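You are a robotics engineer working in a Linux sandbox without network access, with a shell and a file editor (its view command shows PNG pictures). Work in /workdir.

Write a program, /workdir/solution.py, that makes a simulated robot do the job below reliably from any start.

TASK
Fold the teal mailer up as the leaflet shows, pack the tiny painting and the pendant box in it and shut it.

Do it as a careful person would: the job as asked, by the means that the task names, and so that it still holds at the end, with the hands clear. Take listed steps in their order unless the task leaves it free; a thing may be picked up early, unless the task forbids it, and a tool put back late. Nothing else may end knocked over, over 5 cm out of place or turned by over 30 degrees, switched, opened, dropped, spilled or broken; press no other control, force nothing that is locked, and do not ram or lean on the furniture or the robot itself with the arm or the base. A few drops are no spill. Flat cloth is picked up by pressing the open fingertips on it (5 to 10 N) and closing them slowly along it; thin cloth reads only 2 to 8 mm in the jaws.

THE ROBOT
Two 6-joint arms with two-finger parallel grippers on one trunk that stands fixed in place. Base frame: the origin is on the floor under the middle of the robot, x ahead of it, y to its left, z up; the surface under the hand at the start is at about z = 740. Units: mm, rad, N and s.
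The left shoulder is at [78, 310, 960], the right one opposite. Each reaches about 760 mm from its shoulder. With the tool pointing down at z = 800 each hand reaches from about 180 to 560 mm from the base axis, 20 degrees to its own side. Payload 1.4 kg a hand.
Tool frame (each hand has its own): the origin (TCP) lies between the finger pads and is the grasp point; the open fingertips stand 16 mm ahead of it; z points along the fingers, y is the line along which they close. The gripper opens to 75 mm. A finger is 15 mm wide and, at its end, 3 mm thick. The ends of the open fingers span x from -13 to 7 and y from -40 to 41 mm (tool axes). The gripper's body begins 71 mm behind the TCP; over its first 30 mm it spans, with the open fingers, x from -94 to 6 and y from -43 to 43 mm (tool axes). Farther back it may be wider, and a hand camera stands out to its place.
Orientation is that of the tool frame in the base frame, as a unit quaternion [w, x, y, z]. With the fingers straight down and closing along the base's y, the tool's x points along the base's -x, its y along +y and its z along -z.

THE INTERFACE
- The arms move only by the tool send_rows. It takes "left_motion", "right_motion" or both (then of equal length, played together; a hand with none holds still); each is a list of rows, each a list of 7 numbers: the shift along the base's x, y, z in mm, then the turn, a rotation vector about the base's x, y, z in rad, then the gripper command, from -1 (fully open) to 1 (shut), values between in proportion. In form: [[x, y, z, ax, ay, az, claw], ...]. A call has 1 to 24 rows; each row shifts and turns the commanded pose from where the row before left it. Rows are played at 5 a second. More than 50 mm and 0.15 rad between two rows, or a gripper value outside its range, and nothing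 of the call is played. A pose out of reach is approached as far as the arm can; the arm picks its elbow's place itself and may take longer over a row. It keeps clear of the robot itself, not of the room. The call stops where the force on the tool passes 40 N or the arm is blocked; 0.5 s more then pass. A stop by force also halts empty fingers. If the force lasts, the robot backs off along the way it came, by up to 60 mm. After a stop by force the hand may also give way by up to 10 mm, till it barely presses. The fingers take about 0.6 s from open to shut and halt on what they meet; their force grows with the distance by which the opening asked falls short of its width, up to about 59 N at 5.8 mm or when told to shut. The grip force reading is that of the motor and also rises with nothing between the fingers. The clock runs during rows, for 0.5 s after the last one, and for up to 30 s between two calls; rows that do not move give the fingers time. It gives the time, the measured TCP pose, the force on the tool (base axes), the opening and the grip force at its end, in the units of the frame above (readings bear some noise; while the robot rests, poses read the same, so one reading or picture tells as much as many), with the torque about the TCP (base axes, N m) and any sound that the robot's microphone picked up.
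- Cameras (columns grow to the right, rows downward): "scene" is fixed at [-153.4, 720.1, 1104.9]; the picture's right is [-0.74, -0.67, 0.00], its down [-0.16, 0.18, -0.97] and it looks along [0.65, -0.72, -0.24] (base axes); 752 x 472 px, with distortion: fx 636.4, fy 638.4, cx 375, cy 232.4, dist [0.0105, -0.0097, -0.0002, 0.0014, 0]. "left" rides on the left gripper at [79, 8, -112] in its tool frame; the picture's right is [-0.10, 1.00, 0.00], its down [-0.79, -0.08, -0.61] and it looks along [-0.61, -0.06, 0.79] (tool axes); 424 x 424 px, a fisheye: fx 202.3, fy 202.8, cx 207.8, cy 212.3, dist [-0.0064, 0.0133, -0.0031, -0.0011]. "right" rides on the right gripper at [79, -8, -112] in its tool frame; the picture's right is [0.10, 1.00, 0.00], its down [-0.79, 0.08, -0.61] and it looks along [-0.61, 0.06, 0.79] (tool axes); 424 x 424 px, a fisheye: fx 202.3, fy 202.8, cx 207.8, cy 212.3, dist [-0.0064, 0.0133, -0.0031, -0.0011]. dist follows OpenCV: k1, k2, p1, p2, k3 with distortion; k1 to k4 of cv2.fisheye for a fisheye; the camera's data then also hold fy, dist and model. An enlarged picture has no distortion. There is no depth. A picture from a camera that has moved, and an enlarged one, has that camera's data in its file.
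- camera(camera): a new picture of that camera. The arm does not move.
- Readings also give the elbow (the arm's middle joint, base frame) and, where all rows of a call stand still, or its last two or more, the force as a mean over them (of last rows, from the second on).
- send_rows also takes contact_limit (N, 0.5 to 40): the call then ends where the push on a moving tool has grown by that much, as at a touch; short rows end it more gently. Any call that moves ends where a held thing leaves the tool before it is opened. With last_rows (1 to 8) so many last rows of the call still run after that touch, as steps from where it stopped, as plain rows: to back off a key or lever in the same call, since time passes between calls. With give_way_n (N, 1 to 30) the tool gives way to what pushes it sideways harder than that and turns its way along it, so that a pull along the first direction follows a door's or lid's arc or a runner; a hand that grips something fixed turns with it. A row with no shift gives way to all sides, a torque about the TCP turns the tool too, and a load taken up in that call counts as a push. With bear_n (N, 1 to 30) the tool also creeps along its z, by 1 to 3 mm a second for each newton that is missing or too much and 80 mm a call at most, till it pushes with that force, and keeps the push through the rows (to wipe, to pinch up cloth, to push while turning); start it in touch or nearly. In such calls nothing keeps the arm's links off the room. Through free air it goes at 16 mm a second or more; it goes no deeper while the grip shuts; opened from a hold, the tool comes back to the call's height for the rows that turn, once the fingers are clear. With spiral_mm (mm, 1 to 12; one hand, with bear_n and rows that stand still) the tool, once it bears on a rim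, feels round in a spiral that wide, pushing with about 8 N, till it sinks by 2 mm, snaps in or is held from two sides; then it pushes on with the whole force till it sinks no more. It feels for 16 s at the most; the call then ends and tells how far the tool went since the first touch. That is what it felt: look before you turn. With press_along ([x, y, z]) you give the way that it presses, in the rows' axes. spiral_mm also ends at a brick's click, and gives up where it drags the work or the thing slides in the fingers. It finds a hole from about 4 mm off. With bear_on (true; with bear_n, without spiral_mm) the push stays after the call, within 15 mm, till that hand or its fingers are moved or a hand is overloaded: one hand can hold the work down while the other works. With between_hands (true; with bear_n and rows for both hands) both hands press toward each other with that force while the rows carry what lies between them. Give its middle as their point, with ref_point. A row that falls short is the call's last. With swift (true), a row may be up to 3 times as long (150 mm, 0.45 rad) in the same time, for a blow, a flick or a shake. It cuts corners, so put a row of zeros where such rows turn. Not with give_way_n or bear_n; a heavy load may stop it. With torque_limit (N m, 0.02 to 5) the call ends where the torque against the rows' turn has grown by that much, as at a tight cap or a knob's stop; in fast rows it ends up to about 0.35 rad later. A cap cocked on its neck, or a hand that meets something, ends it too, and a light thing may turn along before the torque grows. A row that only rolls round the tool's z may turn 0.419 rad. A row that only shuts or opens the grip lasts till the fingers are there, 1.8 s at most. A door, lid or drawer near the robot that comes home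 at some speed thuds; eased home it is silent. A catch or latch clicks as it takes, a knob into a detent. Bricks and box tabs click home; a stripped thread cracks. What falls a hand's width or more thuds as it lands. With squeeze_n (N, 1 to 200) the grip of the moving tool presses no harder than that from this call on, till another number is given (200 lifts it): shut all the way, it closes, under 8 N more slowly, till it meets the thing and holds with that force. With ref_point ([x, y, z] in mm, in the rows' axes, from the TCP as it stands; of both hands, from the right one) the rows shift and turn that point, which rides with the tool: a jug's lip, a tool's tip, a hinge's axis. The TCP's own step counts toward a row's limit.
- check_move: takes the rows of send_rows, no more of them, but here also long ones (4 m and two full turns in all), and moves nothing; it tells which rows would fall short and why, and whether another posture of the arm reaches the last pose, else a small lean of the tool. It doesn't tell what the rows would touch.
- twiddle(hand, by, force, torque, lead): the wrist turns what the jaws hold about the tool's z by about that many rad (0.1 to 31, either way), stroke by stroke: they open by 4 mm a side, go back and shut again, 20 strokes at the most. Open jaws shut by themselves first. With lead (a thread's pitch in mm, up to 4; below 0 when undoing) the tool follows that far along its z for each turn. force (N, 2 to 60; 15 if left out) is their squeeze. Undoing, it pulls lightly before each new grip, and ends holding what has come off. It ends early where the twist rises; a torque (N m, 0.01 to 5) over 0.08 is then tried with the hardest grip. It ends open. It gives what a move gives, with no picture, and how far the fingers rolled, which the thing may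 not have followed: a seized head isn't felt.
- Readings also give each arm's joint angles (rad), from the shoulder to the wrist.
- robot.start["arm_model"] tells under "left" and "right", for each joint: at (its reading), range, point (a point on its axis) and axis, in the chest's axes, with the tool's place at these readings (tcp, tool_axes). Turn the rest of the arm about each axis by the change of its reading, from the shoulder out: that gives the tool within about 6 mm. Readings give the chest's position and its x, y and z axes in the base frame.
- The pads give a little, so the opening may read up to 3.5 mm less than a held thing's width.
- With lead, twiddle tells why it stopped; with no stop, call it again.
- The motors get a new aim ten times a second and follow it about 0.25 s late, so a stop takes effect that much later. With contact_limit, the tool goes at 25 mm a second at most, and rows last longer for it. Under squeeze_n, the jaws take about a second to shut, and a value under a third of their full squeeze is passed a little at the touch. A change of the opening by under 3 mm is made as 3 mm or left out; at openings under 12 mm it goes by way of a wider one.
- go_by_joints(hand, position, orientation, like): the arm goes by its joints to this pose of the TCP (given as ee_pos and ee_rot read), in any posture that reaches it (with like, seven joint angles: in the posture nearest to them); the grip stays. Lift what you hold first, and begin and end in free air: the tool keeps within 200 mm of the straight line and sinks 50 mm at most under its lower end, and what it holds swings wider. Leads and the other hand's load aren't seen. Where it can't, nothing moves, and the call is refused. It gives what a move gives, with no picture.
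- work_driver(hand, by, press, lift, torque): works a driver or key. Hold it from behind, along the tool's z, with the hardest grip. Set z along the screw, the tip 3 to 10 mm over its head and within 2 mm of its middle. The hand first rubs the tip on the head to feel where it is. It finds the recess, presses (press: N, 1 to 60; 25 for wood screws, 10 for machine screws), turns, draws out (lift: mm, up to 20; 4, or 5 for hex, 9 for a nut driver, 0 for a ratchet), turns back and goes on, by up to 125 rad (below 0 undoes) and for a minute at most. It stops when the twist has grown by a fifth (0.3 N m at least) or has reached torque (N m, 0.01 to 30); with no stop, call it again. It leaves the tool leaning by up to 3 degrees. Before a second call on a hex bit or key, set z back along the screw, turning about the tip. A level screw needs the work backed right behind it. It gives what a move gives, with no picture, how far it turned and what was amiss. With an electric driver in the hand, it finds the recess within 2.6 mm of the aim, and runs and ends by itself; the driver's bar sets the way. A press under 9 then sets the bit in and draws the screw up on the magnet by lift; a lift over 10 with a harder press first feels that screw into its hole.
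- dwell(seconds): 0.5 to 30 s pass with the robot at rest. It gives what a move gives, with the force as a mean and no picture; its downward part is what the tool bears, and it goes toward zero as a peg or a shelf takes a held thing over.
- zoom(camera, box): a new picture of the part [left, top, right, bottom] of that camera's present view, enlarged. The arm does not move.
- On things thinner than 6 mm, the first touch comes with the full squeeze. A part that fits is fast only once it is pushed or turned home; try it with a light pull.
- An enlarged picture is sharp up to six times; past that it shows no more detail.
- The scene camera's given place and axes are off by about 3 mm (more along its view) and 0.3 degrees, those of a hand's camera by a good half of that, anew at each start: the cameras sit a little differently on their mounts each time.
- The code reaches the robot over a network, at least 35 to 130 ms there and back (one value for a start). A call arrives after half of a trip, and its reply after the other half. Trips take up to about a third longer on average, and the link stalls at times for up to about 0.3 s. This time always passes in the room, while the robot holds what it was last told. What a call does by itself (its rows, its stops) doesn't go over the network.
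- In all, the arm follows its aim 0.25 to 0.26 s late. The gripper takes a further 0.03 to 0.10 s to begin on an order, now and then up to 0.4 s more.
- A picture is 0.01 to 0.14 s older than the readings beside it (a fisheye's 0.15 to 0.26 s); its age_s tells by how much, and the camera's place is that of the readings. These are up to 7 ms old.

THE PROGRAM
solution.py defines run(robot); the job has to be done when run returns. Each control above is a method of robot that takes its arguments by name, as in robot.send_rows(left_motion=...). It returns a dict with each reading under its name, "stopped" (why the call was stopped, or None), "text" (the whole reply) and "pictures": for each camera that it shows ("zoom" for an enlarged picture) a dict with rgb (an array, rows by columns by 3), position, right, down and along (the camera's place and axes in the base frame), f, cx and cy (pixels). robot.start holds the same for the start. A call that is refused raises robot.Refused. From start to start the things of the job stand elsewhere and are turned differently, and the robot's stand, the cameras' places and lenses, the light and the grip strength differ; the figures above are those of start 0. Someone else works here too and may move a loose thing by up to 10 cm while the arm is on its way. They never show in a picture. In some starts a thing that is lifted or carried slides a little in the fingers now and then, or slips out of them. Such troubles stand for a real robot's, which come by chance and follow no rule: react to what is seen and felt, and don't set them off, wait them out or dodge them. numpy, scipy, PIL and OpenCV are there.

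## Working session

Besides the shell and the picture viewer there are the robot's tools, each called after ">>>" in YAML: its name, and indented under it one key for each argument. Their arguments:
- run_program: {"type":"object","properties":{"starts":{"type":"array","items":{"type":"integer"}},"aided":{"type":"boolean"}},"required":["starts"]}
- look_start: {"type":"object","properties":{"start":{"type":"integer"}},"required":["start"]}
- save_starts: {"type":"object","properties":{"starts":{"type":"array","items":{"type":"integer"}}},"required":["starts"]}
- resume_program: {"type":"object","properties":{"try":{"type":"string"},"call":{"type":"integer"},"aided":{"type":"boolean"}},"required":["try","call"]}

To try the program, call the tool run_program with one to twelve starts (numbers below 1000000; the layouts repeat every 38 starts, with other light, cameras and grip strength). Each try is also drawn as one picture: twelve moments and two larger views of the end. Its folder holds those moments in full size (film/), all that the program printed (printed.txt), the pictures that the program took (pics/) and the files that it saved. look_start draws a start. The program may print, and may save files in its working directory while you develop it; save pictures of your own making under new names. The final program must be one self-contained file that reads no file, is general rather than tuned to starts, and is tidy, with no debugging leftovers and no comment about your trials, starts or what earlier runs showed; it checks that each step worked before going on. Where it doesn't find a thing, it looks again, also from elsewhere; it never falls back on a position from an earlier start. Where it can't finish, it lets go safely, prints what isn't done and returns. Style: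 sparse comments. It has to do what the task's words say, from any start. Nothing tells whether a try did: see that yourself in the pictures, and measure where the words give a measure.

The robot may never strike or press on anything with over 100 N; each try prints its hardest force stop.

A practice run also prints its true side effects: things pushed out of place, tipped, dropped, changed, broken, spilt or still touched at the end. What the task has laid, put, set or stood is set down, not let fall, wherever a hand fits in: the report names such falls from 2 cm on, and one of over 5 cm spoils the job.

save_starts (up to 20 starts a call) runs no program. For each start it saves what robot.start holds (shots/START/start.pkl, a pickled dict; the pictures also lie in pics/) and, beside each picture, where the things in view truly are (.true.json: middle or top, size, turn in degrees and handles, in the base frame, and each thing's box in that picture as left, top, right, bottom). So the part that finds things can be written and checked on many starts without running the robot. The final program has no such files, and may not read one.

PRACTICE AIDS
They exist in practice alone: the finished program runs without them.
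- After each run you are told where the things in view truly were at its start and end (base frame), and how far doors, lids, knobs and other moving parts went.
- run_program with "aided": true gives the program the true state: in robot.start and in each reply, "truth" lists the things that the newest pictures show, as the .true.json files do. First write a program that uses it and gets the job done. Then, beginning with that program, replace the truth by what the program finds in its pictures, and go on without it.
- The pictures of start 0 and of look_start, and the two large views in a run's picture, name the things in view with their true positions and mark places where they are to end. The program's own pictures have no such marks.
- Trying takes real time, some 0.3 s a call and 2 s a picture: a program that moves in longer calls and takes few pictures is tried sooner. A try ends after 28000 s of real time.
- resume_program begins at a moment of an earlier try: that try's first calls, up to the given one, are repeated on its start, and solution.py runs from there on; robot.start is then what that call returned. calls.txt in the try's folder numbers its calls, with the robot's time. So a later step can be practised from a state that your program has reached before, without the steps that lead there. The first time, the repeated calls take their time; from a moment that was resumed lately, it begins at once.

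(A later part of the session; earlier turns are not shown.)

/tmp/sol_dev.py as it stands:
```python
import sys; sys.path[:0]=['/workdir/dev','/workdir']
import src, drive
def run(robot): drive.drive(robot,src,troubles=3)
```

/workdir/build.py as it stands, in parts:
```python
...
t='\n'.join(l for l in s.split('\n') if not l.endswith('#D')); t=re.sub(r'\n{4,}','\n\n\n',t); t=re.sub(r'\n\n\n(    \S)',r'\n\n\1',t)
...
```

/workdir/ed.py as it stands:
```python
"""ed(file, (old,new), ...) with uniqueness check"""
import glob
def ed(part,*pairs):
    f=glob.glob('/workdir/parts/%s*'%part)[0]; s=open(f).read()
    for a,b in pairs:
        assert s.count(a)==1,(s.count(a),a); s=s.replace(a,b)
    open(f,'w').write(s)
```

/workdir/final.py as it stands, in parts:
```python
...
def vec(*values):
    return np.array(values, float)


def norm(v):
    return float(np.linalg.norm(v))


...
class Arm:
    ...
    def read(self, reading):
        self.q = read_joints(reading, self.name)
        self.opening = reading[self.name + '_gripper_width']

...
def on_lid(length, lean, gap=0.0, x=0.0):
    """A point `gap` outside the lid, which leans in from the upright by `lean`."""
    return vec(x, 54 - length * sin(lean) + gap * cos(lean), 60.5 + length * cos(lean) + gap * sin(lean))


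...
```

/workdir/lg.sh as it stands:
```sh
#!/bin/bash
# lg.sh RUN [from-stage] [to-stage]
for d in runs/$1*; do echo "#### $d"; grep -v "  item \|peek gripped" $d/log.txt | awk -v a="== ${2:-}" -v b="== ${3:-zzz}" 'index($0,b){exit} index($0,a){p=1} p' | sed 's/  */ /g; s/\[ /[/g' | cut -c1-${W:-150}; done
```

```bash
cd /workdir; for r in 084 085 086; do W=150 ./lg.sh $r shut_lid | grep -v "peek forks" | head -24; done
```

```text
#### runs/084_start76
561 == shut_lid t=837
573 look [434, -1, -87] t0 | err 1.0 1.9 -0.3 
582 look [437, -1, -87] t0 | err 1.1 1.0 -0.2 
584 peek taken d[-1 -1 0] t0 | R[-9 -27 129] e[3 -4 0] w48 L[82 -47 107] e[-1 -2 -1] w56
590 look [437, -1, -87] t0 | err 0.5 1.8 -0.3 
597 look [437, -1, -87] t0 | err 0.2 2.2 -0.3 
603 peek bent d[-0 -2 0] t0 lid=48 tuck=114 | R[-6 -11 102] e[6 1 0] w48 L[85 -12 60] e[0 -3 -4] w0
607 look [437, -1, -87] t0 | err 1.4 0.6 -0.5 
611 peek entering d[-0 -1 1] t0 lid=54 tuck=123 | R[-11 -17 94] e[1 9 3] w43 L[87 -14 60] e[0 -2 -4] w0
615 peek entered d[-0 -1 1] t0 lid=68 tuck=121 | R[-12 -25 76] e[0 11 7] w43 L[87 -13 60] e[0 -2 -4] w0
619 look [438, -1, -87] t0 | err -0.5 2.6 -0.1 tuck+4
621 peek freed d[1 -3 0] t0 tuck=104 | R[-9 -31 82] e[0 12 -1] w75 L[85 -13 59] e[0 -3 -5] w0
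623 peek lowered d[1 -3 0] t0 lid=85 tuck=94 | R[-9 -36 67] e[0 11 1] w75 L[85 -13 59] e[0 -3 -5] w0
627 peek left d[1 -3 0] t0 | R[-10 -37 66] e[-1 10 -1] w75 L[150 -10 101] e[0 0 0] w0
633 look [436, -2, -87] t0 | err 1.7 0.8 -0.4 lid+6
645 look [436, -2, -87] t0 | err 2.7 1.1 -0.2 
END 645 t=932
#### runs/085_start82
558 == shut_lid t=858
570 look [428, 2, -93] t0 | err 2.0 0.4 -0.3 
579 look [431, 1, -93] t0 tuck=73 | err 2.1 1.5 -0.4 
581 peek taken d[-2 -1 0] t0 | L[-12 -23 132] e[0 -4 0] w49 R[81 -50 107] e[0 -2 -1] w55
587 look [431, 1, -93] t0 tuck=75 | err 1.8 0.6 -0.1 
594 look [432, 0, -93] t0 | err 0.0 0.4 -0.0 
600 peek bent d[-0 -0 0] t0 lid=46 tuck=116 | L[-10 -10 103] e[2 3 4] w49 R[85 -9 60] e[0 0 -4] w0
604 look [432, 0, -93] t0 | err 1.5 0.2 0.3 tuck+8
608 peek entering d[-2 1 -0] t0 lid=53 tuck=125 | L[-12 -16 92] e[0 13 4] w43 R[84 -11 61] e[0 0 -3] w0
612 peek entered d[-2 1 -0] t0 lid=66 tuck=122 | L[-13 -25 76] e[-1 16 9] w43 R[85 -11 60] e[0 1 -4] w0
616 look [432, 1, -93] t0 | err -0.3 -2.2 0.1 tuck+14
618 peek freed d[0 2 -0] t0 tuck=104 | L[-12 -31 82] e[0 11 -2] w75 R[83 -9 60] e[0 1 -4] w0
620 peek lowered d[0 2 -0] t0 lid=80 tuck=98 w-=89 | L[-12 -35 71] e[-1 11 3] w75 R[83 -8 60] e[0 1 -4] w0
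624 peek left d[0 2 -0] t0 lid=83 tuck=96 | L[-12 -36 69] e[-1 10 0] w75 R[151 -7 103] e[3 3 2] w0
630 look [430, 1, -93] t0 | err 2.2 1.7 0.5 
642 look [429, 2, -93] t0 | err 3.1 2.1 0.2 
END 642 t=956
#### runs/086_start138
575 == shut_lid t=844
587 look [404, 4, -94] t0 w+=90 w-=92 tuck=75 | err 1.6 0.8 -0.1 
596 look [406, 3, -94] t0 | err 2.0 1.2 0.3 
598 peek taken d[-2 -2 -0] t0 | L[-9 -20 134] e[3 -6 -2] w46 R[79 -49 107] e[-1 -2 0] w56
604 look [407, 1, -93] t0 | err 1.8 2.4 -0.4 
611 look [407, 1, -93] t0 | err 1.2 1.3 -0.3 
617 peek bent d[-1 -1 0] t0 w+=88 lid=39 tuck=121 | L[-12 -5 106] e[0 13 9] w47 R[84 -12 60] e[0 -2 -4] w0
621 look [407, 1, -93] t0 | err 1.4 0.9 -0.1 
625 peek entering d[-1 -1 0] t0 lid=49 tuck=129 | L[-13 -13 93] e[-1 27 12] w42 R[83 -13 60] e[-1 -3 -4] w0
629 peek entered d[-1 -1 0] t0 lid=74 w-=89 tuck=103 | L[-14 -35 70] e[-2 8 7] w41 R[83 -13 60] e[-1 -3 -4] w0
633 look [407, 1, -93] t0 | err 0.6 0.9 0.1 tuck+15
635 peek freed d[-1 -1 -0] t0 lid=77 tuck=100 | L[-11 -43 74] e[2 11 -2] w75 R[84 -12 60] e[0 -2 -4] w0
637 peek lowered d[-1 -1 -0] t0 t+=89 lid=88 tuck=91 | L[-11 -46 62] e[2 10 4] w75 R[84 -10 60] e[0 -1 -4] w0
641 peek left d[-1 -1 -0] t0 | L[-11 -46 62] e[2 10 4] w75 R[149 -7 99] e[0 3 -2] w0
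647 look [407, 1, -93] t0 | err 1.9 2.8 0.1 lid-4 tuck+4
659 look [407, 1, -93] t0 | err 2.4 2.5 -0.0 
END 659 t=937
```

```bash
cd /workdir && cat build.py && python3 build.py && wc -l final.py && python3 - <<'E'
import ast,re
src=open('final.py').read(); t=ast.parse(src)
names=set()
for n in ast.walk(t):
    if isinstance(n,(ast.FunctionDef,ast.ClassDef)): names.add(n.name)
for n in t.body:
    if isinstance(n,ast.Assign):
        for x in ast.walk(n.targets[0]):
            if isinstance(x,ast.Name): names.add(x.id)
print('unused:',[n for n in names if len(re.findall(r'\b'+n+r'\b',src))<2])
print('long:',[(i+1,len(l)) for i,l in enumerate(src.splitlines()) if len(l)>122])
E
python3 -m pyflakes final.py 2>&1 | head; grep -n "peek\|\.note(\|#D\|open(" final.py; cat parts/30_vision.py
```

```text
import glob,re
s=''.join(open(f).read() for f in sorted(glob.glob('/workdir/parts/*.py')))
open('/workdir/src.py','w').write(s)
t='\n'.join(l for l in s.split('\n') if not l.endswith('#D')); t=re.sub(r'\n{4,}','\n\n\n',t); t=re.sub(r'\n\n\n(    \S)',r'\n\n\1',t)
open('/workdir/final.py','w').write(t)
2084 final.py
unused: ['run', '__getitem__']
long: [(1348, 125), (1469, 128), (1935, 127)]
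python3.13: No module named pyflakes
285:        self.note(self.robot.dwell(seconds=seconds))
296:                self.note(self.robot.go_by_joints(hand=arm.name, position=(p - TIP_AHEAD * R[:, 2]).tolist(),
312:            self.note(reply)


# ---------------------------------------------------------------- pictures

def camera_pose(picture):
    u, _, vt = np.linalg.svd(np.stack([picture['right'], picture['down'], picture['along']], 1))
    return np.array(picture['position'], float), u @ vt


def nudged(p, R, change):
    """A pose shifted and turned (rad) in the room's axes."""
    return p + change[:3], matrix(change[3:]) @ R


class View:
    """A picture, sorted into teal card, table and neither, with its camera."""

    def __init__(self, picture, origin, axes):
        self.origin, self.axes = origin, axes
        self.focal = vec(picture['f'], picture.get('fy', picture['f']))
        self.centre = vec(picture['cx'], picture['cy'])
        self.fisheye = picture.get('model') == 'fisheye'
        self.distortion = picture.get('dist')
        self.rgb = cv2.GaussianBlur(np.asarray(picture['rgb'], np.float32), (0, 0), 0.7)
        red, green, blue = self.rgb.transpose(2, 0, 1)
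        self.signal = np.maximum(np.minimum(green, 0.65 * green + 0.35 * blue) - 0.85 * red, 0)
        self.teal = np.clip((self.signal / (green + 10) - 0.2) / 0.12, 0, 1)
        warm = (np.minimum(red - blue, 2.5 * (green - blue)) / (red + 10) - 0.12) / 0.08
        self.table = np.clip(warm, 0, 1) * np.clip((red - 45) / 45, 0, 1) * (red > 0.95 * green)
        self.evidence = cv2.resize(self.teal - self.table, None, fx=0.5, fy=0.5, interpolation=cv2.INTER_AREA)

    def project(self, points):
        x, y, z = np.moveaxis((points - self.origin) @ self.axes, -1, 0)
        if self.fisheye:
            r = np.hypot(x, y) + 1e-9
            angle = np.minimum(np.arctan2(r, z), 1.7)
            scale = angle * np.polyval([*self.distortion[::-1], 1], angle ** 2) / r
            return np.stack([x * scale, y * scale], -1) * self.focal + self.centre
        x, y = x / np.maximum(z, 1), y / np.maximum(z, 1)
        if self.distortion is not None:
            k1, k2, p1, p2, k3 = self.distortion
            r2 = np.minimum(x * x + y * y, 2)
            scale = np.polyval([k3, k2, k1, 1], r2)
            x, y = (x * scale + 2 * p1 * x * y + p2 * (r2 + 2 * x * x),
                    y * scale + 2 * p2 * x * y + p1 * (r2 + 2 * y * y))
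        return np.stack([x, y], -1) * self.focal + self.centre

    def pixel_size(self, point):
        return norm(point - self.origin) / self.focal[0]


def sample(image, pixels):
    pixels = pixels.astype(np.float32)
    return cv2.remap(image, pixels[..., 0], pixels[..., 1], cv2.INTER_LINEAR)


def fill(shape, polygons):
    mask = np.zeros(shape, np.uint8)
    for polygon in polygons:
        cv2.fillPoly(mask, [np.rint(np.clip(polygon, -2000, 2000) * 8).astype(np.int32)], 1, shift=3)
    return mask


def faces(view, frames, rims):
    """The rim of each panel's face that is turned to the camera."""
    found = []
    for name, (R, t) in frames.items():
        level = CARD if (view.origin - t) @ R[:, 2] > CARD / 2 else 0
        found.append(rims[name][0] @ R.T + (t + level * R[:, 2]))
    return np.concatenate(found), np.cumsum([len(points) for points in found])[:-1]


def silhouette(view, frames):
    points, cuts = faces(view, frames, ROUGH_RIMS)
    return fill(view.evidence.shape, np.split(view.project(points) / 2 - 0.25, cuts))


def agreement(views, mailer):
    """The teal area that this mailer would cover in the views, less the table that it would hide."""
    frames = mailer.frames()
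    return sum(cv2.sumElems(view.evidence * silhouette(view, frames))[0] * view.weight for view in views)


def search(score, values, steps, rounds):
    """Pattern search for the best score, with the steps halved after each round."""
    best = score(values)
    for scale in 0.5 ** np.arange(rounds):
        for _ in range(8):
            before = best
            for step in np.diag(steps * scale):
                for trial in (values + step, values - step):
                    result = score(trial)
                    if result > best:
                        values, best = trial, result
                        break
            if best == before:
                break
    return best, values


def climb(views, mailer, steps, rounds=4):
    """The best agreement that the named values can give, and the mailer that gives it."""
    best, values = search(lambda values: agreement(views, mailer.but(dict(zip(steps, values)))),
                          vec(*(mailer[name] for name in steps)), vec(*steps.values()), rounds)
    return best, mailer.but(dict(zip(steps, values)))


def teal_edges(view, pixels, normals, radius):
    """How far along each normal the teal ends, and where such an end was seen at all."""
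    along = np.arange(-radius - 3, radius + 8.01, 0.5)
    line = pixels[:, None] + along[:, None] * normals[:, None]
    teal, signal, table = (sample(image, line) for image in (view.teal, view.signal, view.table))
    count = len(along) - 22

    def mean(values, *shifts):
        return sum(values[:, shift:shift + count] for shift in shifts) / len(shifts)

    inside, offsets = mean(signal, 0, 1, 2), along[6:6 + count]
    seen = ((mean(teal, 0, 1, 2) > 0.7) & (mean(teal, 11, 12, 13) < 0.3)
            & (np.maximum(mean(table, 12, 14), mean(table, 20, 22)) > 0.3))
    score = seen * (mean(signal, 4) - mean(signal, 8)) / (inside + 3) * (1 - 0.4 * np.abs(offsets) / radius)
    best, each = score.argmax(1), np.arange(len(pixels))
    profile = signal[each[:, None], best[:, None] + np.arange(2, 11)] / (inside[each, best, None] + 1e-6)
    return offsets[best] - 2.25 + 0.5 * np.clip(profile, 0, 1.1).sum(1), score[each, best] > 0.2


def outline_errors(view, frames, radius):
    """Points on the mailer's silhouette, their panels, their pixels per mm of shift, and their errors."""
    points, cuts = faces(view, frames, RIMS)
    outward = np.concatenate([RIMS[name][1] @ R.T for name, (R, _) in frames.items()])
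    tangent = np.concatenate([np.cross(Z, RIMS[name][1]) @ R.T for name, (R, _) in frames.items()])
    panel = np.searchsorted(cuts, np.arange(len(points)), 'right')
    pixels = view.project(points)
    mask = fill(view.teal.shape, np.split(pixels, cuts)).astype(np.float32)
    normals = (view.project(points + tangent) - pixels)[:, ::-1] * (1, -1)
    normals /= np.linalg.norm(normals, axis=1, keepdims=True) + 1e-9
    normals *= np.sign(np.sum((view.project(points + outward) - pixels) * normals, 1))[:, None]
    probe = sample(mask, pixels[:, None] + vec(-3, 2.5, 5)[:, None] * normals[:, None])
    keep = (probe[:, 0] > 0.9) & (probe[:, 1:].sum(1) < 0.1)
    points, panel, pixels, normals = points[keep], panel[keep], pixels[keep], normals[keep]
    if not keep.any():
        return points, panel, points, np.zeros(0)
    errors, seen = teal_edges(view, pixels, normals, radius)
    gradient = np.stack([np.sum((view.project(points + d) - pixels) * normals, 1) for d in (X, Y, Z)], 1)
    return points[seen], panel[seen], gradient[seen], errors[seen]


def align(views, mailer, spread, camera_spread, radii=(12, 8, 5, 4, 3, 3)):
    """Fit the mailer's outline to the teal edges, letting the named values and the cameras give.

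    Gives the mailer, the cameras' changes, the covariance of both, and the edge points that agree.
    """
    names, start = list(spread), mailer
    homes = [(view.origin, view.axes) for view in views]
    prior = 1 / np.r_[list(spread.values()), np.tile(np.repeat(camera_spread, 3), len(views))] ** 2
    change = np.zeros(len(prior))
    for radius in radii:
        frames = mailer.frames()
        H, g, agreeing = np.diag(prior), -prior * change, 0
        for i, view in enumerate(views):
            points, panel, gradient, errors = outline_errors(view, frames, radius)
            J = np.zeros((len(points), len(prior)))
            for k, name in enumerate(names):
                if name in ('x', 'y'):
                    J[:, k] = gradient[:, 'xy'.index(name)]
                    continue
                name = 'base' if name == 'yaw' else name
                (R, t), hinge = frames[name], PANELS[name]
                axis = Z if name == 'base' else R @ np.cross(hinge.outward, Z)
                moved = np.array([carried_by(name, other) for other in frames])[panel]
                lever = points - R @ (hinge.hinge + CARD / 2 * Z) - t
                J[:, k] = moved * np.radians(np.cross(lever, gradient) @ axis)
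            first = len(names) + 6 * i
            J[:, first:first + 6] = -np.hstack([gradient, np.cross(points - view.origin, gradient)])
            weights = 1 / (1 + (4 * errors / radius) ** 2) / 2.0 ** 2
            H += J.T @ (J * weights[:, None])
            g += J.T @ (weights * errors)
            agreeing += np.sum(np.abs(errors) < 1.2)
        change += np.linalg.solve(H, g)
        mailer = start.but({name: start[name] + d for name, d in zip(names, change)})
        shifts = change[len(names):].reshape(-1, 6)
        for view, home, shift in zip(views, homes, shifts):
            view.origin, view.axes = nudged(*home, shift)
    for view, home in zip(views, homes):
        view.origin, view.axes = home
    return mailer, shifts, np.linalg.inv(H), agreeing


def side_angles(side, *angles):
    return {(name, side): angle for name, angle in zip(('outer', 'top', 'inner'), angles)}


# The angles of the long creases are measured; the flaps are only told apart by their usual positions.
LONG_CREASES = {'front': (0, 40, 80), 'back': (0, 40, 80), 'lid': (0, 15, 30, 45, 60, 75, 90), 'tuck': (0, 55, 75, 100)}
FLAT, RAISED, SPRUNG, UPRIGHT, LATCHED = (0, 0, 0), (50, 3, 3), (52, 40, 72), (88, 5, 5), (90, 88, 92)
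FLAPS = {'front ear': (0, 82), 'back ear': (0, 82), 'wing': (0, 57, 88)}
POSITIONS = ([{name: angle} for name, angles in LONG_CREASES.items() for angle in angles]
             + [{(name, side): angle} for side in (1, -1) for name, angles in FLAPS.items() for angle in angles]
             + [side_angles(side, *angles) for side in (1, -1) for angles in (FLAT, RAISED, SPRUNG, UPRIGHT, LATCHED)])


def fit_mailer(views, guess):
    """The mailer near a guess that fits the views, and its agreement with them."""
    creases = [name for name in LONG_CREASES if guess[name]]
    _, mailer = climb(views, guess, {'x': 8, 'y': 8, 'yaw': 4, **dict.fromkeys(creases, 8)}, 3)
    spread = {'x': 20, 'y': 20, 'yaw': 10, **dict.fromkeys(creases, 12)}
    fitted = align(views, mailer, {name: spread.get(name, 3) for name in mailer.values if name != 'base'},
                   (1.0, 0.003), (8, 5, 4, 3, 3))[0]
    mailer = mailer.but({name: fitted[name] for name in spread})
    mailer = mailer.but({name: min(mailer[name], 92) for name in ('front', 'back', 'lid')})
    return agreement(views, mailer), mailer


def recognise(views, guess):
    """Fit the mailer, giving up whatever part of the guess the views speak against."""
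    score, mailer = fit_mailer(views, guess)
    for _ in range(4):
        rivals = [max((mailer.but(position) for position in POSITIONS), key=lambda rival: agreement(views, rival))]
        if agreement(views, rivals[0]) < score + 500:
            rivals = []
        if score < 0.65 * sum(np.maximum(view.evidence, 0).sum() * view.weight for view in views):
            rivals += [climb(views, mailer.but({'yaw': guess['yaw'] + yaw}), {'x': 40, 'y': 40, 'yaw': 10}, 2)[1]
                       for yaw in (-30, 0, 30)]
        best = max([fit_mailer(views, rival) for rival in rivals], key=lambda fit: fit[0], default=(score, mailer))
        if best[0] < score + 500:
            break
        score, mailer = best
    return mailer
```

```bash
cd /workdir && sed -n '1348p;1469p;1935p' final.py && python3 - <<'E'
from ed import ed
ed('70',("""        pushes = [toward + 0.8 * (q - p) @ blank.axes / (norm(q - p) + 3) for blank, p, q in zip(blanks, places, places[1:])]
""","""        pushes = [toward + 0.8 * (q - p) @ blank.axes / (norm(q - p) + 3)
                  for blank, p, q in zip(blanks, places, places[1:])]
"""))
ed('75',("""            y = np.interp(z, [0, 12, 32, 52, 72, 83, 93, 102, 112], [270.3, 269.8, 267.3, 262.5, 255.8, 251.8, 245.8, 239, 230])
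""","""            y = np.interp(z, [0, 12, 32, 52, 72, 83, 93, 102, 112],
                          [270.3, 269.8, 267.3, 262.5, 255.8, 251.8, 245.8, 239, 230])
"""))
ed('85',("""    upper = on_lid(104.5, lean, x=x - apart[0]) + vec(0, np.interp(lean, [5, 18], [-10, -8]), np.interp(lean, [3, 20], [7, 3]))
""","""    ahead, above = np.interp(lean, [5, 18], [10, 8]), np.interp(lean, [3, 20], [7, 3])
    upper = on_lid(104.5, lean, x=x - apart[0]) - ahead * Y + above * Z
"""))
E
python3 build.py && cp solution.py dev/sol_dev.py && cp final.py solution.py && python3 -c "import solution"
```

```text
        pushes = [toward + 0.8 * (q - p) @ blank.axes / (norm(q - p) + 3) for blank, p, q in zip(blanks, places, places[1:])]
            y = np.interp(z, [0, 12, 32, 52, 72, 83, 93, 102, 112], [270.3, 269.8, 267.3, 262.5, 255.8, 251.8, 245.8, 239, 230])
    upper = on_lid(104.5, lean, x=x - apart[0]) + vec(0, np.interp(lean, [5, 18], [-10, -8]), np.interp(lean, [3, 20], [7, 3]))
```

>>> run_program:
  starts: [84,85,86,87,88,89,90,91,92,93,94,96]

```text
start 84: the program ran to its end; ended at 993 s after 656 calls; force stops 0; side effects: none; picture: runs/087_start84/film.png
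truly, at the start (base frame, mm): teal mailer middle [407.0, -99.0, 741.0], turned 28.0 degrees; tiny painting middle [565.0, 105.0, 748.0], turned 172.0 degrees; teal mailer inside top [405.0, -95.0, 743.0], turned 28.0 degrees; pendant box middle [519.0, -380.0, 749.0], turned 65.0 degrees; teal mailer left front ear middle [350.0, -222.0, 741.0], turned to -0.0 degrees (shut 90.0, open 0.0); teal mailer left inner wall middle [245.0, -185.0, 741.0], turned to -0.0 degrees (shut 90.0, open 0.0); teal mailer left wall top middle [274.0, -170.0, 741.0], turned to -0.0 degrees (shut 90.0, open 0.0); teal mailer left outer wall middle [303.0, -154.0, 741.0], turned to -0.0 degrees (shut 90.0, open 0.0); teal mailer front wall middle [446.0, -172.0, 741.0], turned to 0.0 degrees (shut 90.0, open 0.0); teal mailer left back ear middle [272.0, -78.0, 741.0], turned to 0.0 degrees (shut 90.0, open 0.0); teal mailer tuck flap middle [292.0, 116.0, 741.0], turned to -0.0 degrees (shut 90.0, open 0.0); teal mailer back wall middle [367.0, -25.0, 741.0], turned to -0.0 degrees (shut 90.0, open 0.0); teal mailer left lid wing middle [241.0, 1.0, 741.0], turned to 0.0 degrees (shut 90.0, open 0.0); teal mailer right lid wing middle [415.0, 94.0, 741.0], turned to 0.0 degrees (shut 90.0, open 0.0); teal mailer right front ear middle [541.0, -120.0, 741.0], turned to -0.0 degrees (shut 90.0, open 0.0); teal mailer right outer wall middle [511.0, -43.0, 741.0], turned to -0.0 degrees (shut 90.0, open 0.0)
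truly, at the end (base frame, mm): teal mailer middle [460.0, -34.0, 741.0], turned -91.0 degrees; tiny painting middle [453.0, 6.0, 751.0], turned 179.0 degrees; teal mailer inside top [464.0, -34.0, 743.0], turned -91.0 degrees; pendant box middle [449.0, -67.0, 752.0], turned 0.0 degrees; teal mailer right lid wing middle [473.0, -122.0, 842.0], turned to 61.2 degrees (shut 90.0, open 0.0); teal mailer right wall top middle [458.0, -119.0, 800.0], turned to 92.3 degrees (shut 90.0, open 0.0); teal mailer right outer wall middle [458.0, -122.0, 771.0], turned to 89.5 degrees (shut 90.0, open 0.0); teal mailer right inner wall middle [458.0, -115.0, 771.0], turned to 87.0 degrees (shut 90.0, open 0.0); teal mailer tuck flap middle [447.0, -34.0, 892.0], turned to 79.1 degrees (shut 90.0, open 0.0); teal mailer left lid wing middle [476.0, 54.0, 842.0], turned to 59.3 degrees (shut 90.0, open 0.0); teal mailer left wall top middle [461.0, 51.0, 800.0], turned to 92.3 degrees (shut 90.0, open 0.0); teal mailer lid middle [492.0, -34.0, 849.0], turned to 21.6 degrees (shut 90.0, open 0.0); teal mailer left outer wall middle [461.0, 55.0, 771.0], turned to 89.5 degrees (shut 90.0, open 0.0); teal mailer left inner wall middle [461.0, 47.0, 771.0], turned to 87.0 degrees (shut 90.0, open 0.0); teal mailer front wall middle [405.0, -33.0, 771.0], turned to 89.6 degrees (shut 90.0, open 0.0); teal mailer left back ear middle [491.0, 51.0, 769.0], turned to 89.5 degrees (shut 90.0, open 0.0)
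truly, parts that move: teal mailer left front ear turns from 90 (shut) to 0 (open) degrees: -0 at the start, -4.1 to 142.3 on the way, 89.5 at the end; teal mailer left inner wall turns from 90 (shut) to 0 (open) degrees: -0 at the start, -0 to 109.4 on the way, 87 at the end; teal mailer left wall top turns from 90 (shut) to 0 (open) degrees: -0 at the start, -0 to 99.4 on the way, 92.3 at the end; teal mailer left outer wall turns from 90 (shut) to 0 (open) degrees: -0 at the start, -0 to 90.4 on the way, 89.5 at the end; teal mailer front wall turns from 90 (shut) to 0 (open) degrees: 0 at the start, 0 to 136.7 on the way, 89.6 at the end; teal mailer left back ear turns from 90 (shut) to 0 (open) degrees: 0 at the start, -6.3 to 136.1 on the way, 89.5 at the end; teal mailer tuck flap turns from 90 (shut) to 0 (open) degrees: -0 at the start, -2 to 134.5 on the way, 79.1 at the end; teal mailer back wall turns from 90 (shut) to 0 (open) degrees: -0 at the start, -0 to 137.9 on the way, 91 at the end
Trouble with shutting the lid: the tuck missed the inside of the front wall.
Trouble with shutting the lid: the lid sprang up.
Trouble with shutting the lid: the lid sprang up.
Trouble with shutting the lid: the wings did not go in.
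Not done: shutting the lid.

start 85: the program ran to its end; ended at 883 s after 568 calls; force stops 0; side effects: none; picture: runs/087_start85/film.png
truly, at the start (base frame, mm): teal mailer middle [428.0, -56.0, 741.0], turned -134.0 degrees; tiny painting middle [279.0, 111.0, 748.0], turned -140.0 degrees; teal mailer inside top [431.0, -59.0, 743.0], turned -134.0 degrees; pendant box middle [420.0, -343.0, 749.0], turned 180.0 degrees; teal mailer front wall middle [368.0, 2.0, 741.0], turned to 0.0 degrees (shut 90.0, open 0.0); teal mailer left front ear middle [445.0, 79.0, 741.0], turned to -0.0 degrees (shut 90.0, open 0.0); teal mailer right inner wall middle [300.0, -187.0, 741.0], turned to 0.0 degrees (shut 90.0, open 0.0); teal mailer right wall top middle [322.0, -164.0, 741.0], turned to 0.0 degrees (shut 90.0, open 0.0); teal mailer right outer wall middle [345.0, -140.0, 741.0], turned to -0.0 degrees (shut 90.0, open 0.0); teal mailer right back ear middle [411.0, -191.0, 741.0], turned to 0.0 degrees (shut 90.0, open 0.0); teal mailer right front ear middle [293.0, -76.0, 741.0], turned to -0.0 degrees (shut 90.0, open 0.0); teal mailer left outer wall middle [510.0, 28.0, 741.0], turned to -0.0 degrees (shut 90.0, open 0.0); teal mailer right lid wing middle [477.0, -243.0, 741.0], turned to 0.0 degrees (shut 90.0, open 0.0); teal mailer left wall top middle [533.0, 52.0, 741.0], turned to 0.0 degrees (shut 90.0, open 0.0); teal mailer left inner wall middle [556.0, 75.0, 741.0], turned to 0.0 degrees (shut 90.0, open 0.0); teal mailer back wall middle [488.0, -115.0, 741.0], turned to -0.0 degrees (shut 90.0, open 0.0)
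truly, at the end (base frame, mm): teal mailer middle [428.0, 5.0, 741.0], turned -90.0 degrees; teal mailer left wall top middle [428.0, 91.0, 800.0], turned to 90.7 degrees (shut 90.0, open 0.0); teal mailer right wall top middle [428.0, -80.0, 800.0], turned to 90.9 degrees (shut 90.0, open 0.0); teal mailer left outer wall middle [428.0, 94.0, 771.0], turned to 89.5 degrees (shut 90.0, open 0.0); teal mailer left lid wing middle [429.0, 83.0, 777.0], turned to 88.6 degrees (shut 90.0, open 0.0); teal mailer left inner wall middle [428.0, 87.0, 771.0], turned to 88.9 degrees (shut 90.0, open 0.0); teal mailer right outer wall middle [428.0, -83.0, 771.0], turned to 89.5 degrees (shut 90.0, open 0.0); teal mailer right inner wall middle [428.0, -76.0, 771.0], turned to 88.5 degrees (shut 90.0, open 0.0); teal mailer right lid wing middle [429.0, -72.0, 777.0], turned to 88.9 degrees (shut 90.0, open 0.0); teal mailer lid middle [428.0, 5.0, 798.0], turned to 91.5 degrees (shut 90.0, open 0.0); teal mailer front wall middle [373.0, 5.0, 771.0], turned to 89.3 degrees (shut 90.0, open 0.0); teal mailer tuck flap middle [376.0, 5.0, 770.0], turned to 88.1 degrees (shut 90.0, open 0.0); teal mailer back wall middle [481.0, 5.0, 771.0], turned to 91.1 degrees (shut 90.0, open 0.0)
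truly, parts that move: teal mailer front wall turns from 90 (shut) to 0 (open) degrees: 0 at the start, 0 to 138 on the way, 89.3 at the end; teal mailer left front ear turns from 90 (shut) to 0 (open) degrees: -0 at the start, -6.6 to 140 on the way, 89.5 at the end; teal mailer right inner wall turns from 90 (shut) to 0 (open) degrees: 0 at the start, 0 to 108.8 on the way, 88.5 at the end; teal mailer right wall top turns from 90 (shut) to 0 (open) degrees: 0 at the start, 0 to 98.9 on the way, 90.9 at the end; teal mailer right outer wall turns from 90 (shut) to 0 (open) degrees: -0 at the start, -0 to 90.4 on the way, 89.5 at the end; teal mailer right back ear turns from 90 (shut) to 0 (open) degrees: 0 at the start, -5.1 to 135.4 on the way, 89.5 at the end; teal mailer right front ear turns from 90 (shut) to 0 (open) degrees: -0 at the start, -6.6 to 142.7 on the way, 89.5 at the end; teal mailer left outer wall turns from 90 (shut) to 0 (open) degrees: -0 at the start, -0 to 90.4 on the way, 89.5 at the end
The mailer is folded, packed and shut.

start 86: the program ran to its end; ended at 1012 s after 689 calls; force stops 0; side effects: none; picture: runs/087_start86/film.png
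truly, at the start (base frame, mm): teal mailer middle [381.0, -182.0, 741.0], turned -61.0 degrees; tiny painting middle [317.0, 139.0, 748.0], turned 180.0 degrees; teal mailer inside top [384.0, -180.0, 743.0], turned -61.0 degrees; pendant box middle [462.0, -488.0, 749.0], turned 97.0 degrees; teal mailer left inner wall middle [291.0, -22.0, 741.0], turned to 0.0 degrees (shut 90.0, open 0.0); teal mailer left wall top middle [307.0, -50.0, 741.0], turned to 0.0 degrees (shut 90.0, open 0.0); teal mailer left outer wall middle [323.0, -79.0, 741.0], turned to -0.0 degrees (shut 90.0, open 0.0); teal mailer left front ear middle [256.0, -127.0, 741.0], turned to -0.0 degrees (shut 90.0, open 0.0); teal mailer left back ear middle [399.0, -47.0, 741.0], turned to 0.0 degrees (shut 90.0, open 0.0); teal mailer left lid wing middle [477.0, -14.0, 741.0], turned to 0.0 degrees (shut 90.0, open 0.0); teal mailer front wall middle [308.0, -223.0, 741.0], turned to 0.0 degrees (shut 90.0, open 0.0); teal mailer back wall middle [454.0, -141.0, 741.0], turned to -0.0 degrees (shut 90.0, open 0.0); teal mailer lid middle [525.0, -100.0, 741.0], turned to -0.0 degrees (shut 90.0, open 0.0); teal mailer tuck flap middle [593.0, -62.0, 741.0], turned to -0.0 degrees (shut 90.0, open 0.0); teal mailer right outer wall middle [439.0, -284.0, 741.0], turned to -0.0 degrees (shut 90.0, open 0.0); teal mailer right front ear middle [363.0, -317.0, 741.0], turned to -0.0 degrees (shut 90.0, open 0.0)
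truly, at the end (base frame, mm): teal mailer middle [423.0, 10.0, 741.0], turned -94.0 degrees; teal mailer left wall top middle [428.0, 95.0, 801.0], turned to 87.9 degrees (shut 90.0, open 0.0); teal mailer left outer wall middle [428.0, 99.0, 771.0], turned to 89.5 degrees (shut 90.0, open 0.0); teal mailer right wall top middle [418.0, -75.0, 801.0], turned to 89.2 degrees (shut 90.0, open 0.0); teal mailer left inner wall middle [428.0, 91.0, 772.0], turned to 91.4 degrees (shut 90.0, open 0.0); teal mailer left lid wing middle [429.0, 87.0, 777.0], turned to 88.9 degrees (shut 90.0, open 0.0); teal mailer right outer wall middle [417.0, -78.0, 771.0], turned to 89.5 degrees (shut 90.0, open 0.0); teal mailer right inner wall middle [418.0, -71.0, 772.0], turned to 90.1 degrees (shut 90.0, open 0.0); teal mailer lid middle [423.0, 10.0, 798.0], turned to 91.5 degrees (shut 90.0, open 0.0); teal mailer front wall middle [369.0, 14.0, 771.0], turned to 89.3 degrees (shut 90.0, open 0.0); teal mailer tuck flap middle [372.0, 13.0, 770.0], turned to 88.1 degrees (shut 90.0, open 0.0); teal mailer back wall middle [476.0, 7.0, 771.0], turned to 91.1 degrees (shut 90.0, open 0.0); leaflet middle [754.0, -185.0, 873.0], turned -95.0 degrees
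truly, parts that move: teal mailer left inner wall turns from 90 (shut) to 0 (open) degrees: 0 at the start, 0 to 108.6 on the way, 91.4 at the end; teal mailer left wall top turns from 90 (shut) to 0 (open) degrees: 0 at the start, 0 to 98.6 on the way, 87.9 at the end; teal mailer left outer wall turns from 90 (shut) to 0 (open) degrees: -0 at the start, -0 to 90.4 on the way, 89.5 at the end; teal mailer left front ear turns from 90 (shut) to 0 (open) degrees: -0 at the start, -7.5 to 137.5 on the way, 89.5 at the end; teal mailer left back ear turns from 90 (shut) to 0 (open) degrees: 0 at the start, -7.5 to 136.6 on the way, 89.5 at the end; teal mailer left lid wing turns from 90 (shut) to 0 (open) degrees: 0 at the start, -0.5 to 102.5 on the way, 88.9 at the end; teal mailer front wall turns from 90 (shut) to 0 (open) degrees: 0 at the start, 0 to 138.5 on the way, 89.3 at the end; teal mailer back wall turns from 90 (shut) to 0 (open) degrees: -0 at the start, -0 to 138.4 on the way, 91.1 at the end
The mailer is folded, packed and shut.

start 87: the program ran to its end; ended at 1291 s after 946 calls; force stops 0; side effects: none; picture: runs/087_start87/film.png
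truly, at the start (base frame, mm): teal mailer middle [440.0, -125.0, 741.0], turned -41.0 degrees; tiny painting middle [500.0, 202.0, 748.0], turned -118.0 degrees; teal mailer inside top [443.0, -122.0, 743.0], turned -41.0 degrees; pendant box middle [374.0, -328.0, 749.0], turned -73.0 degrees; teal mailer front wall middle [386.0, -188.0, 741.0], turned to 0.0 degrees (shut 90.0, open 0.0); teal mailer right front ear middle [469.0, -258.0, 741.0], turned to -0.0 degrees (shut 90.0, open 0.0); teal mailer left front ear middle [304.0, -116.0, 741.0], turned to -0.0 degrees (shut 90.0, open 0.0); teal mailer right outer wall middle [530.0, -202.0, 741.0], turned to -0.0 degrees (shut 90.0, open 0.0); teal mailer right wall top middle [555.0, -223.0, 741.0], turned to 0.0 degrees (shut 90.0, open 0.0); teal mailer right inner wall middle [579.0, -244.0, 741.0], turned to 0.0 degrees (shut 90.0, open 0.0); teal mailer left outer wall middle [351.0, -48.0, 741.0], turned to -0.0 degrees (shut 90.0, open 0.0); teal mailer left wall top middle [326.0, -26.0, 741.0], turned to 0.0 degrees (shut 90.0, open 0.0); teal mailer back wall middle [495.0, -61.0, 741.0], turned to -0.0 degrees (shut 90.0, open 0.0); teal mailer right back ear middle [576.0, -133.0, 741.0], turned to 0.0 degrees (shut 90.0, open 0.0); teal mailer left inner wall middle [302.0, -5.0, 741.0], turned to 0.0 degrees (shut 90.0, open 0.0); teal mailer left back ear middle [412.0, 8.0, 741.0], turned to 0.0 degrees (shut 90.0, open 0.0)
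truly, at the end (base frame, mm): teal mailer middle [439.0, 5.0, 741.0], turned -90.0 degrees; teal mailer left wall top middle [439.0, 90.0, 800.0], turned to 92.8 degrees (shut 90.0, open 0.0); teal mailer right wall top middle [438.0, -80.0, 800.0], turned to 93.8 degrees (shut 90.0, open 0.0); teal mailer left outer wall middle [439.0, 94.0, 771.0], turned to 89.5 degrees (shut 90.0, open 0.0); teal mailer left lid wing middle [440.0, 82.0, 777.0], turned to 88.9 degrees (shut 90.0, open 0.0); teal mailer left inner wall middle [439.0, 86.0, 771.0], turned to 86.5 degrees (shut 90.0, open 0.0); teal mailer right outer wall middle [438.0, -83.0, 771.0], turned to 89.5 degrees (shut 90.0, open 0.0); teal mailer right lid wing middle [439.0, -72.0, 777.0], turned to 88.9 degrees (shut 90.0, open 0.0); teal mailer right inner wall middle [438.0, -76.0, 771.0], turned to 85.5 degrees (shut 90.0, open 0.0); teal mailer lid middle [439.0, 5.0, 798.0], turned to 91.5 degrees (shut 90.0, open 0.0); teal mailer front wall middle [384.0, 5.0, 771.0], turned to 89.3 degrees (shut 90.0, open 0.0); teal mailer tuck flap middle [387.0, 5.0, 770.0], turned to 88.1 degrees (shut 90.0, open 0.0); teal mailer back wall middle [492.0, 5.0, 771.0], turned to 91.0 degrees (shut 90.0, open 0.0)
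truly, parts that move: teal mailer front wall turns from 90 (shut) to 0 (open) degrees: 0 at the start, 0 to 138.2 on the way, 89.3 at the end; teal mailer right front ear turns from 90 (shut) to 0 (open) degrees: -0 at the start, -6.9 to 141.2 on the way, 89.5 at the end; teal mailer left front ear turns from 90 (shut) to 0 (open) degrees: -0 at the start, -6.9 to 143.4 on the way, 89.5 at the end; teal mailer right outer wall turns from 90 (shut) to 0 (open) degrees: -0 at the start, -0 to 90.4 on the way, 89.5 at the end; teal mailer right wall top turns from 90 (shut) to 0 (open) degrees: 0 at the start, 0 to 94.1 on the way, 93.8 at the end; teal mailer right inner wall turns from 90 (shut) to 0 (open) degrees: 0 at the start, 0 to 111.9 on the way, 85.5 at the end; teal mailer left outer wall turns from 90 (shut) to 0 (open) degrees: -0 at the start, -0 to 90.4 on the way, 89.5 at the end; teal mailer left wall top turns from 90 (shut) to 0 (open) degrees: 0 at the start, 0 to 98.9 on the way, 92.8 at the end
Trouble with the first side wall: the back wall does not stand upright.
Trouble with the first side wall: the back wall does not stand upright.
The mailer is folded, packed and shut.

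start 88: the program ran to its end; ended at 941 s after 620 calls; force stops 0; side effects: none; picture: runs/087_start88/film.png
truly, at the start (base frame, mm): teal mailer middle [459.0, -115.0, 741.0], turned -79.0 degrees; tiny painting middle [585.0, 183.0, 748.0], turned 168.0 degrees; teal mailer inside top [463.0, -114.0, 743.0], turned -79.0 degrees; pendant box middle [661.0, -369.0, 749.0], turned -34.0 degrees; teal mailer right inner wall middle [492.0, -295.0, 741.0], turned to 0.0 degrees (shut 90.0, open 0.0); teal mailer right front ear middle [398.0, -237.0, 741.0], turned to -0.0 degrees (shut 90.0, open 0.0); teal mailer right wall top middle [487.0, -263.0, 741.0], turned to 0.0 degrees (shut 90.0, open 0.0); teal mailer right outer wall middle [481.0, -231.0, 741.0], turned to -0.0 degrees (shut 90.0, open 0.0)
truly, at the end (base frame, mm): teal mailer middle [446.0, 2.0, 741.0], turned -92.0 degrees; teal mailer left wall top middle [450.0, 87.0, 801.0], turned to 87.2 degrees (shut 90.0, open 0.0); teal mailer right wall top middle [443.0, -83.0, 801.0], turned to 88.3 degrees (shut 90.0, open 0.0); teal mailer left front ear middle [419.0, 88.0, 770.0], turned to 89.5 degrees (shut 90.0, open 0.0); teal mailer left outer wall middle [450.0, 90.0, 771.0], turned to 89.5 degrees (shut 90.0, open 0.0); teal mailer right outer wall middle [443.0, -86.0, 771.0], turned to 89.5 degrees (shut 90.0, open 0.0); teal mailer left inner wall middle [449.0, 83.0, 772.0], turned to 92.1 degrees (shut 90.0, open 0.0); teal mailer left lid wing middle [450.0, 79.0, 777.0], turned to 88.9 degrees (shut 90.0, open 0.0); teal mailer right inner wall middle [443.0, -79.0, 772.0], turned to 91.0 degrees (shut 90.0, open 0.0); teal mailer right lid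 wing middle [444.0, -75.0, 777.0], turned to 88.9 degrees (shut 90.0, open 0.0); teal mailer lid middle [447.0, 2.0, 798.0], turned to 91.5 degrees (shut 90.0, open 0.0); teal mailer front wall middle [392.0, 4.0, 771.0], turned to 89.3 degrees (shut 90.0, open 0.0); teal mailer tuck flap middle [395.0, 4.0, 770.0], turned to 88.1 degrees (shut 90.0, open 0.0); teal mailer back wall middle [500.0, 0.0, 771.0], turned to 91.0 degrees (shut 90.0, open 0.0)
truly, parts that move: teal mailer right inner wall turns from 90 (shut) to 0 (open) degrees: 0 at the start, 0 to 107.6 on the way, 91 at the end; teal mailer right front ear turns from 90 (shut) to 0 (open) degrees: -0 at the start, -7.4 to 139 on the way, 89.5 at the end; teal mailer right wall top turns from 90 (shut) to 0 (open) degrees: 0 at the start, 0 to 89.8 on the way, 88.3 at the end; teal mailer right outer wall turns from 90 (shut) to 0 (open) degrees: -0 at the start, -0 to 90.4 on the way, 89.5 at the end; teal mailer front wall turns from 90 (shut) to 0 (open) degrees: 0 at the start, 0 to 138.4 on the way, 89.3 at the end; teal mailer right back ear turns from 90 (shut) to 0 (open) degrees: 0 at the start, -6.6 to 142.8 on the way, 89.5 at the end; teal mailer left inner wall turns from 90 (shut) to 0 (open) degrees: 0 at the start, 0 to 108.6 on the way, 92.1 at the end; teal mailer back wall turns from 90 (shut) to 0 (open) degrees: -0 at the start, -0 to 138 on the way, 91 at the end
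The mailer is folded, packed and shut.

start 89: the program ran to its end; ended at 949 s after 593 calls; force stops 0; side effects: none; picture: runs/087_start89/film.png
truly, at the start (base frame, mm): teal mailer middle [362.0, -147.0, 741.0], turned 35.0 degrees; tiny painting middle [460.0, 272.0, 748.0], turned -127.0 degrees; teal mailer inside top [360.0, -144.0, 743.0], turned 35.0 degrees; pendant box middle [520.0, -365.0, 749.0], turned 177.0 degrees; teal mailer left front ear middle [320.0, -277.0, 741.0], turned to -0.0 degrees (shut 90.0, open 0.0); teal mailer left outer wall middle [265.0, -215.0, 741.0], turned to -0.0 degrees (shut 90.0, open 0.0); teal mailer left wall top middle [239.0, -234.0, 741.0], turned to -0.0 degrees (shut 90.0, open 0.0); teal mailer left inner wall middle [212.0, -252.0, 741.0], turned to 0.0 degrees (shut 90.0, open 0.0); teal mailer front wall middle [410.0, -215.0, 741.0], turned to 0.0 degrees (shut 90.0, open 0.0); teal mailer left back ear middle [226.0, -142.0, 741.0], turned to 0.0 degrees (shut 90.0, open 0.0); teal mailer back wall middle [314.0, -78.0, 741.0], turned to -0.0 degrees (shut 90.0, open 0.0); teal mailer right front ear middle [498.0, -151.0, 741.0], turned to -0.0 degrees (shut 90.0, open 0.0); teal mailer left lid wing middle [186.0, -68.0, 741.0], turned to 0.0 degrees (shut 90.0, open 0.0); teal mailer right outer wall middle [458.0, -79.0, 741.0], turned to -0.0 degrees (shut 90.0, open 0.0); teal mailer lid middle [267.0, -12.0, 741.0], turned to -0.0 degrees (shut 90.0, open 0.0); teal mailer right back ear middle [403.0, -17.0, 741.0], turned to 0.0 degrees (shut 90.0, open 0.0)
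truly, at the end (base frame, mm): teal mailer middle [437.0, 10.0, 741.0], turned -95.0 degrees; teal mailer left wall top middle [445.0, 95.0, 800.0], turned to 92.2 degrees (shut 90.0, open 0.0); teal mailer right wall top middle [429.0, -75.0, 800.0], turned to 92.4 degrees (shut 90.0, open 0.0); teal mailer left outer wall middle [445.0, 98.0, 771.0], turned to 89.5 degrees (shut 90.0, open 0.0); teal mailer left lid wing middle [445.0, 87.0, 777.0], turned to 88.9 degrees (shut 90.0, open 0.0); teal mailer left inner wall middle [445.0, 91.0, 771.0], turned to 87.1 degrees (shut 90.0, open 0.0); teal mailer right outer wall middle [429.0, -78.0, 771.0], turned to 89.5 degrees (shut 90.0, open 0.0); teal mailer right lid wing middle [431.0, -67.0, 777.0], turned to 88.9 degrees (shut 90.0, open 0.0); teal mailer right inner wall middle [430.0, -71.0, 771.0], turned to 87.0 degrees (shut 90.0, open 0.0); teal mailer lid middle [438.0, 10.0, 798.0], turned to 91.5 degrees (shut 90.0, open 0.0); teal mailer front wall middle [383.0, 15.0, 771.0], turned to 89.4 degrees (shut 90.0, open 0.0); teal mailer tuck flap middle [386.0, 15.0, 770.0], turned to 88.1 degrees (shut 90.0, open 0.0); teal mailer back wall middle [491.0, 5.0, 771.0], turned to 91.0 degrees (shut 90.0, open 0.0)
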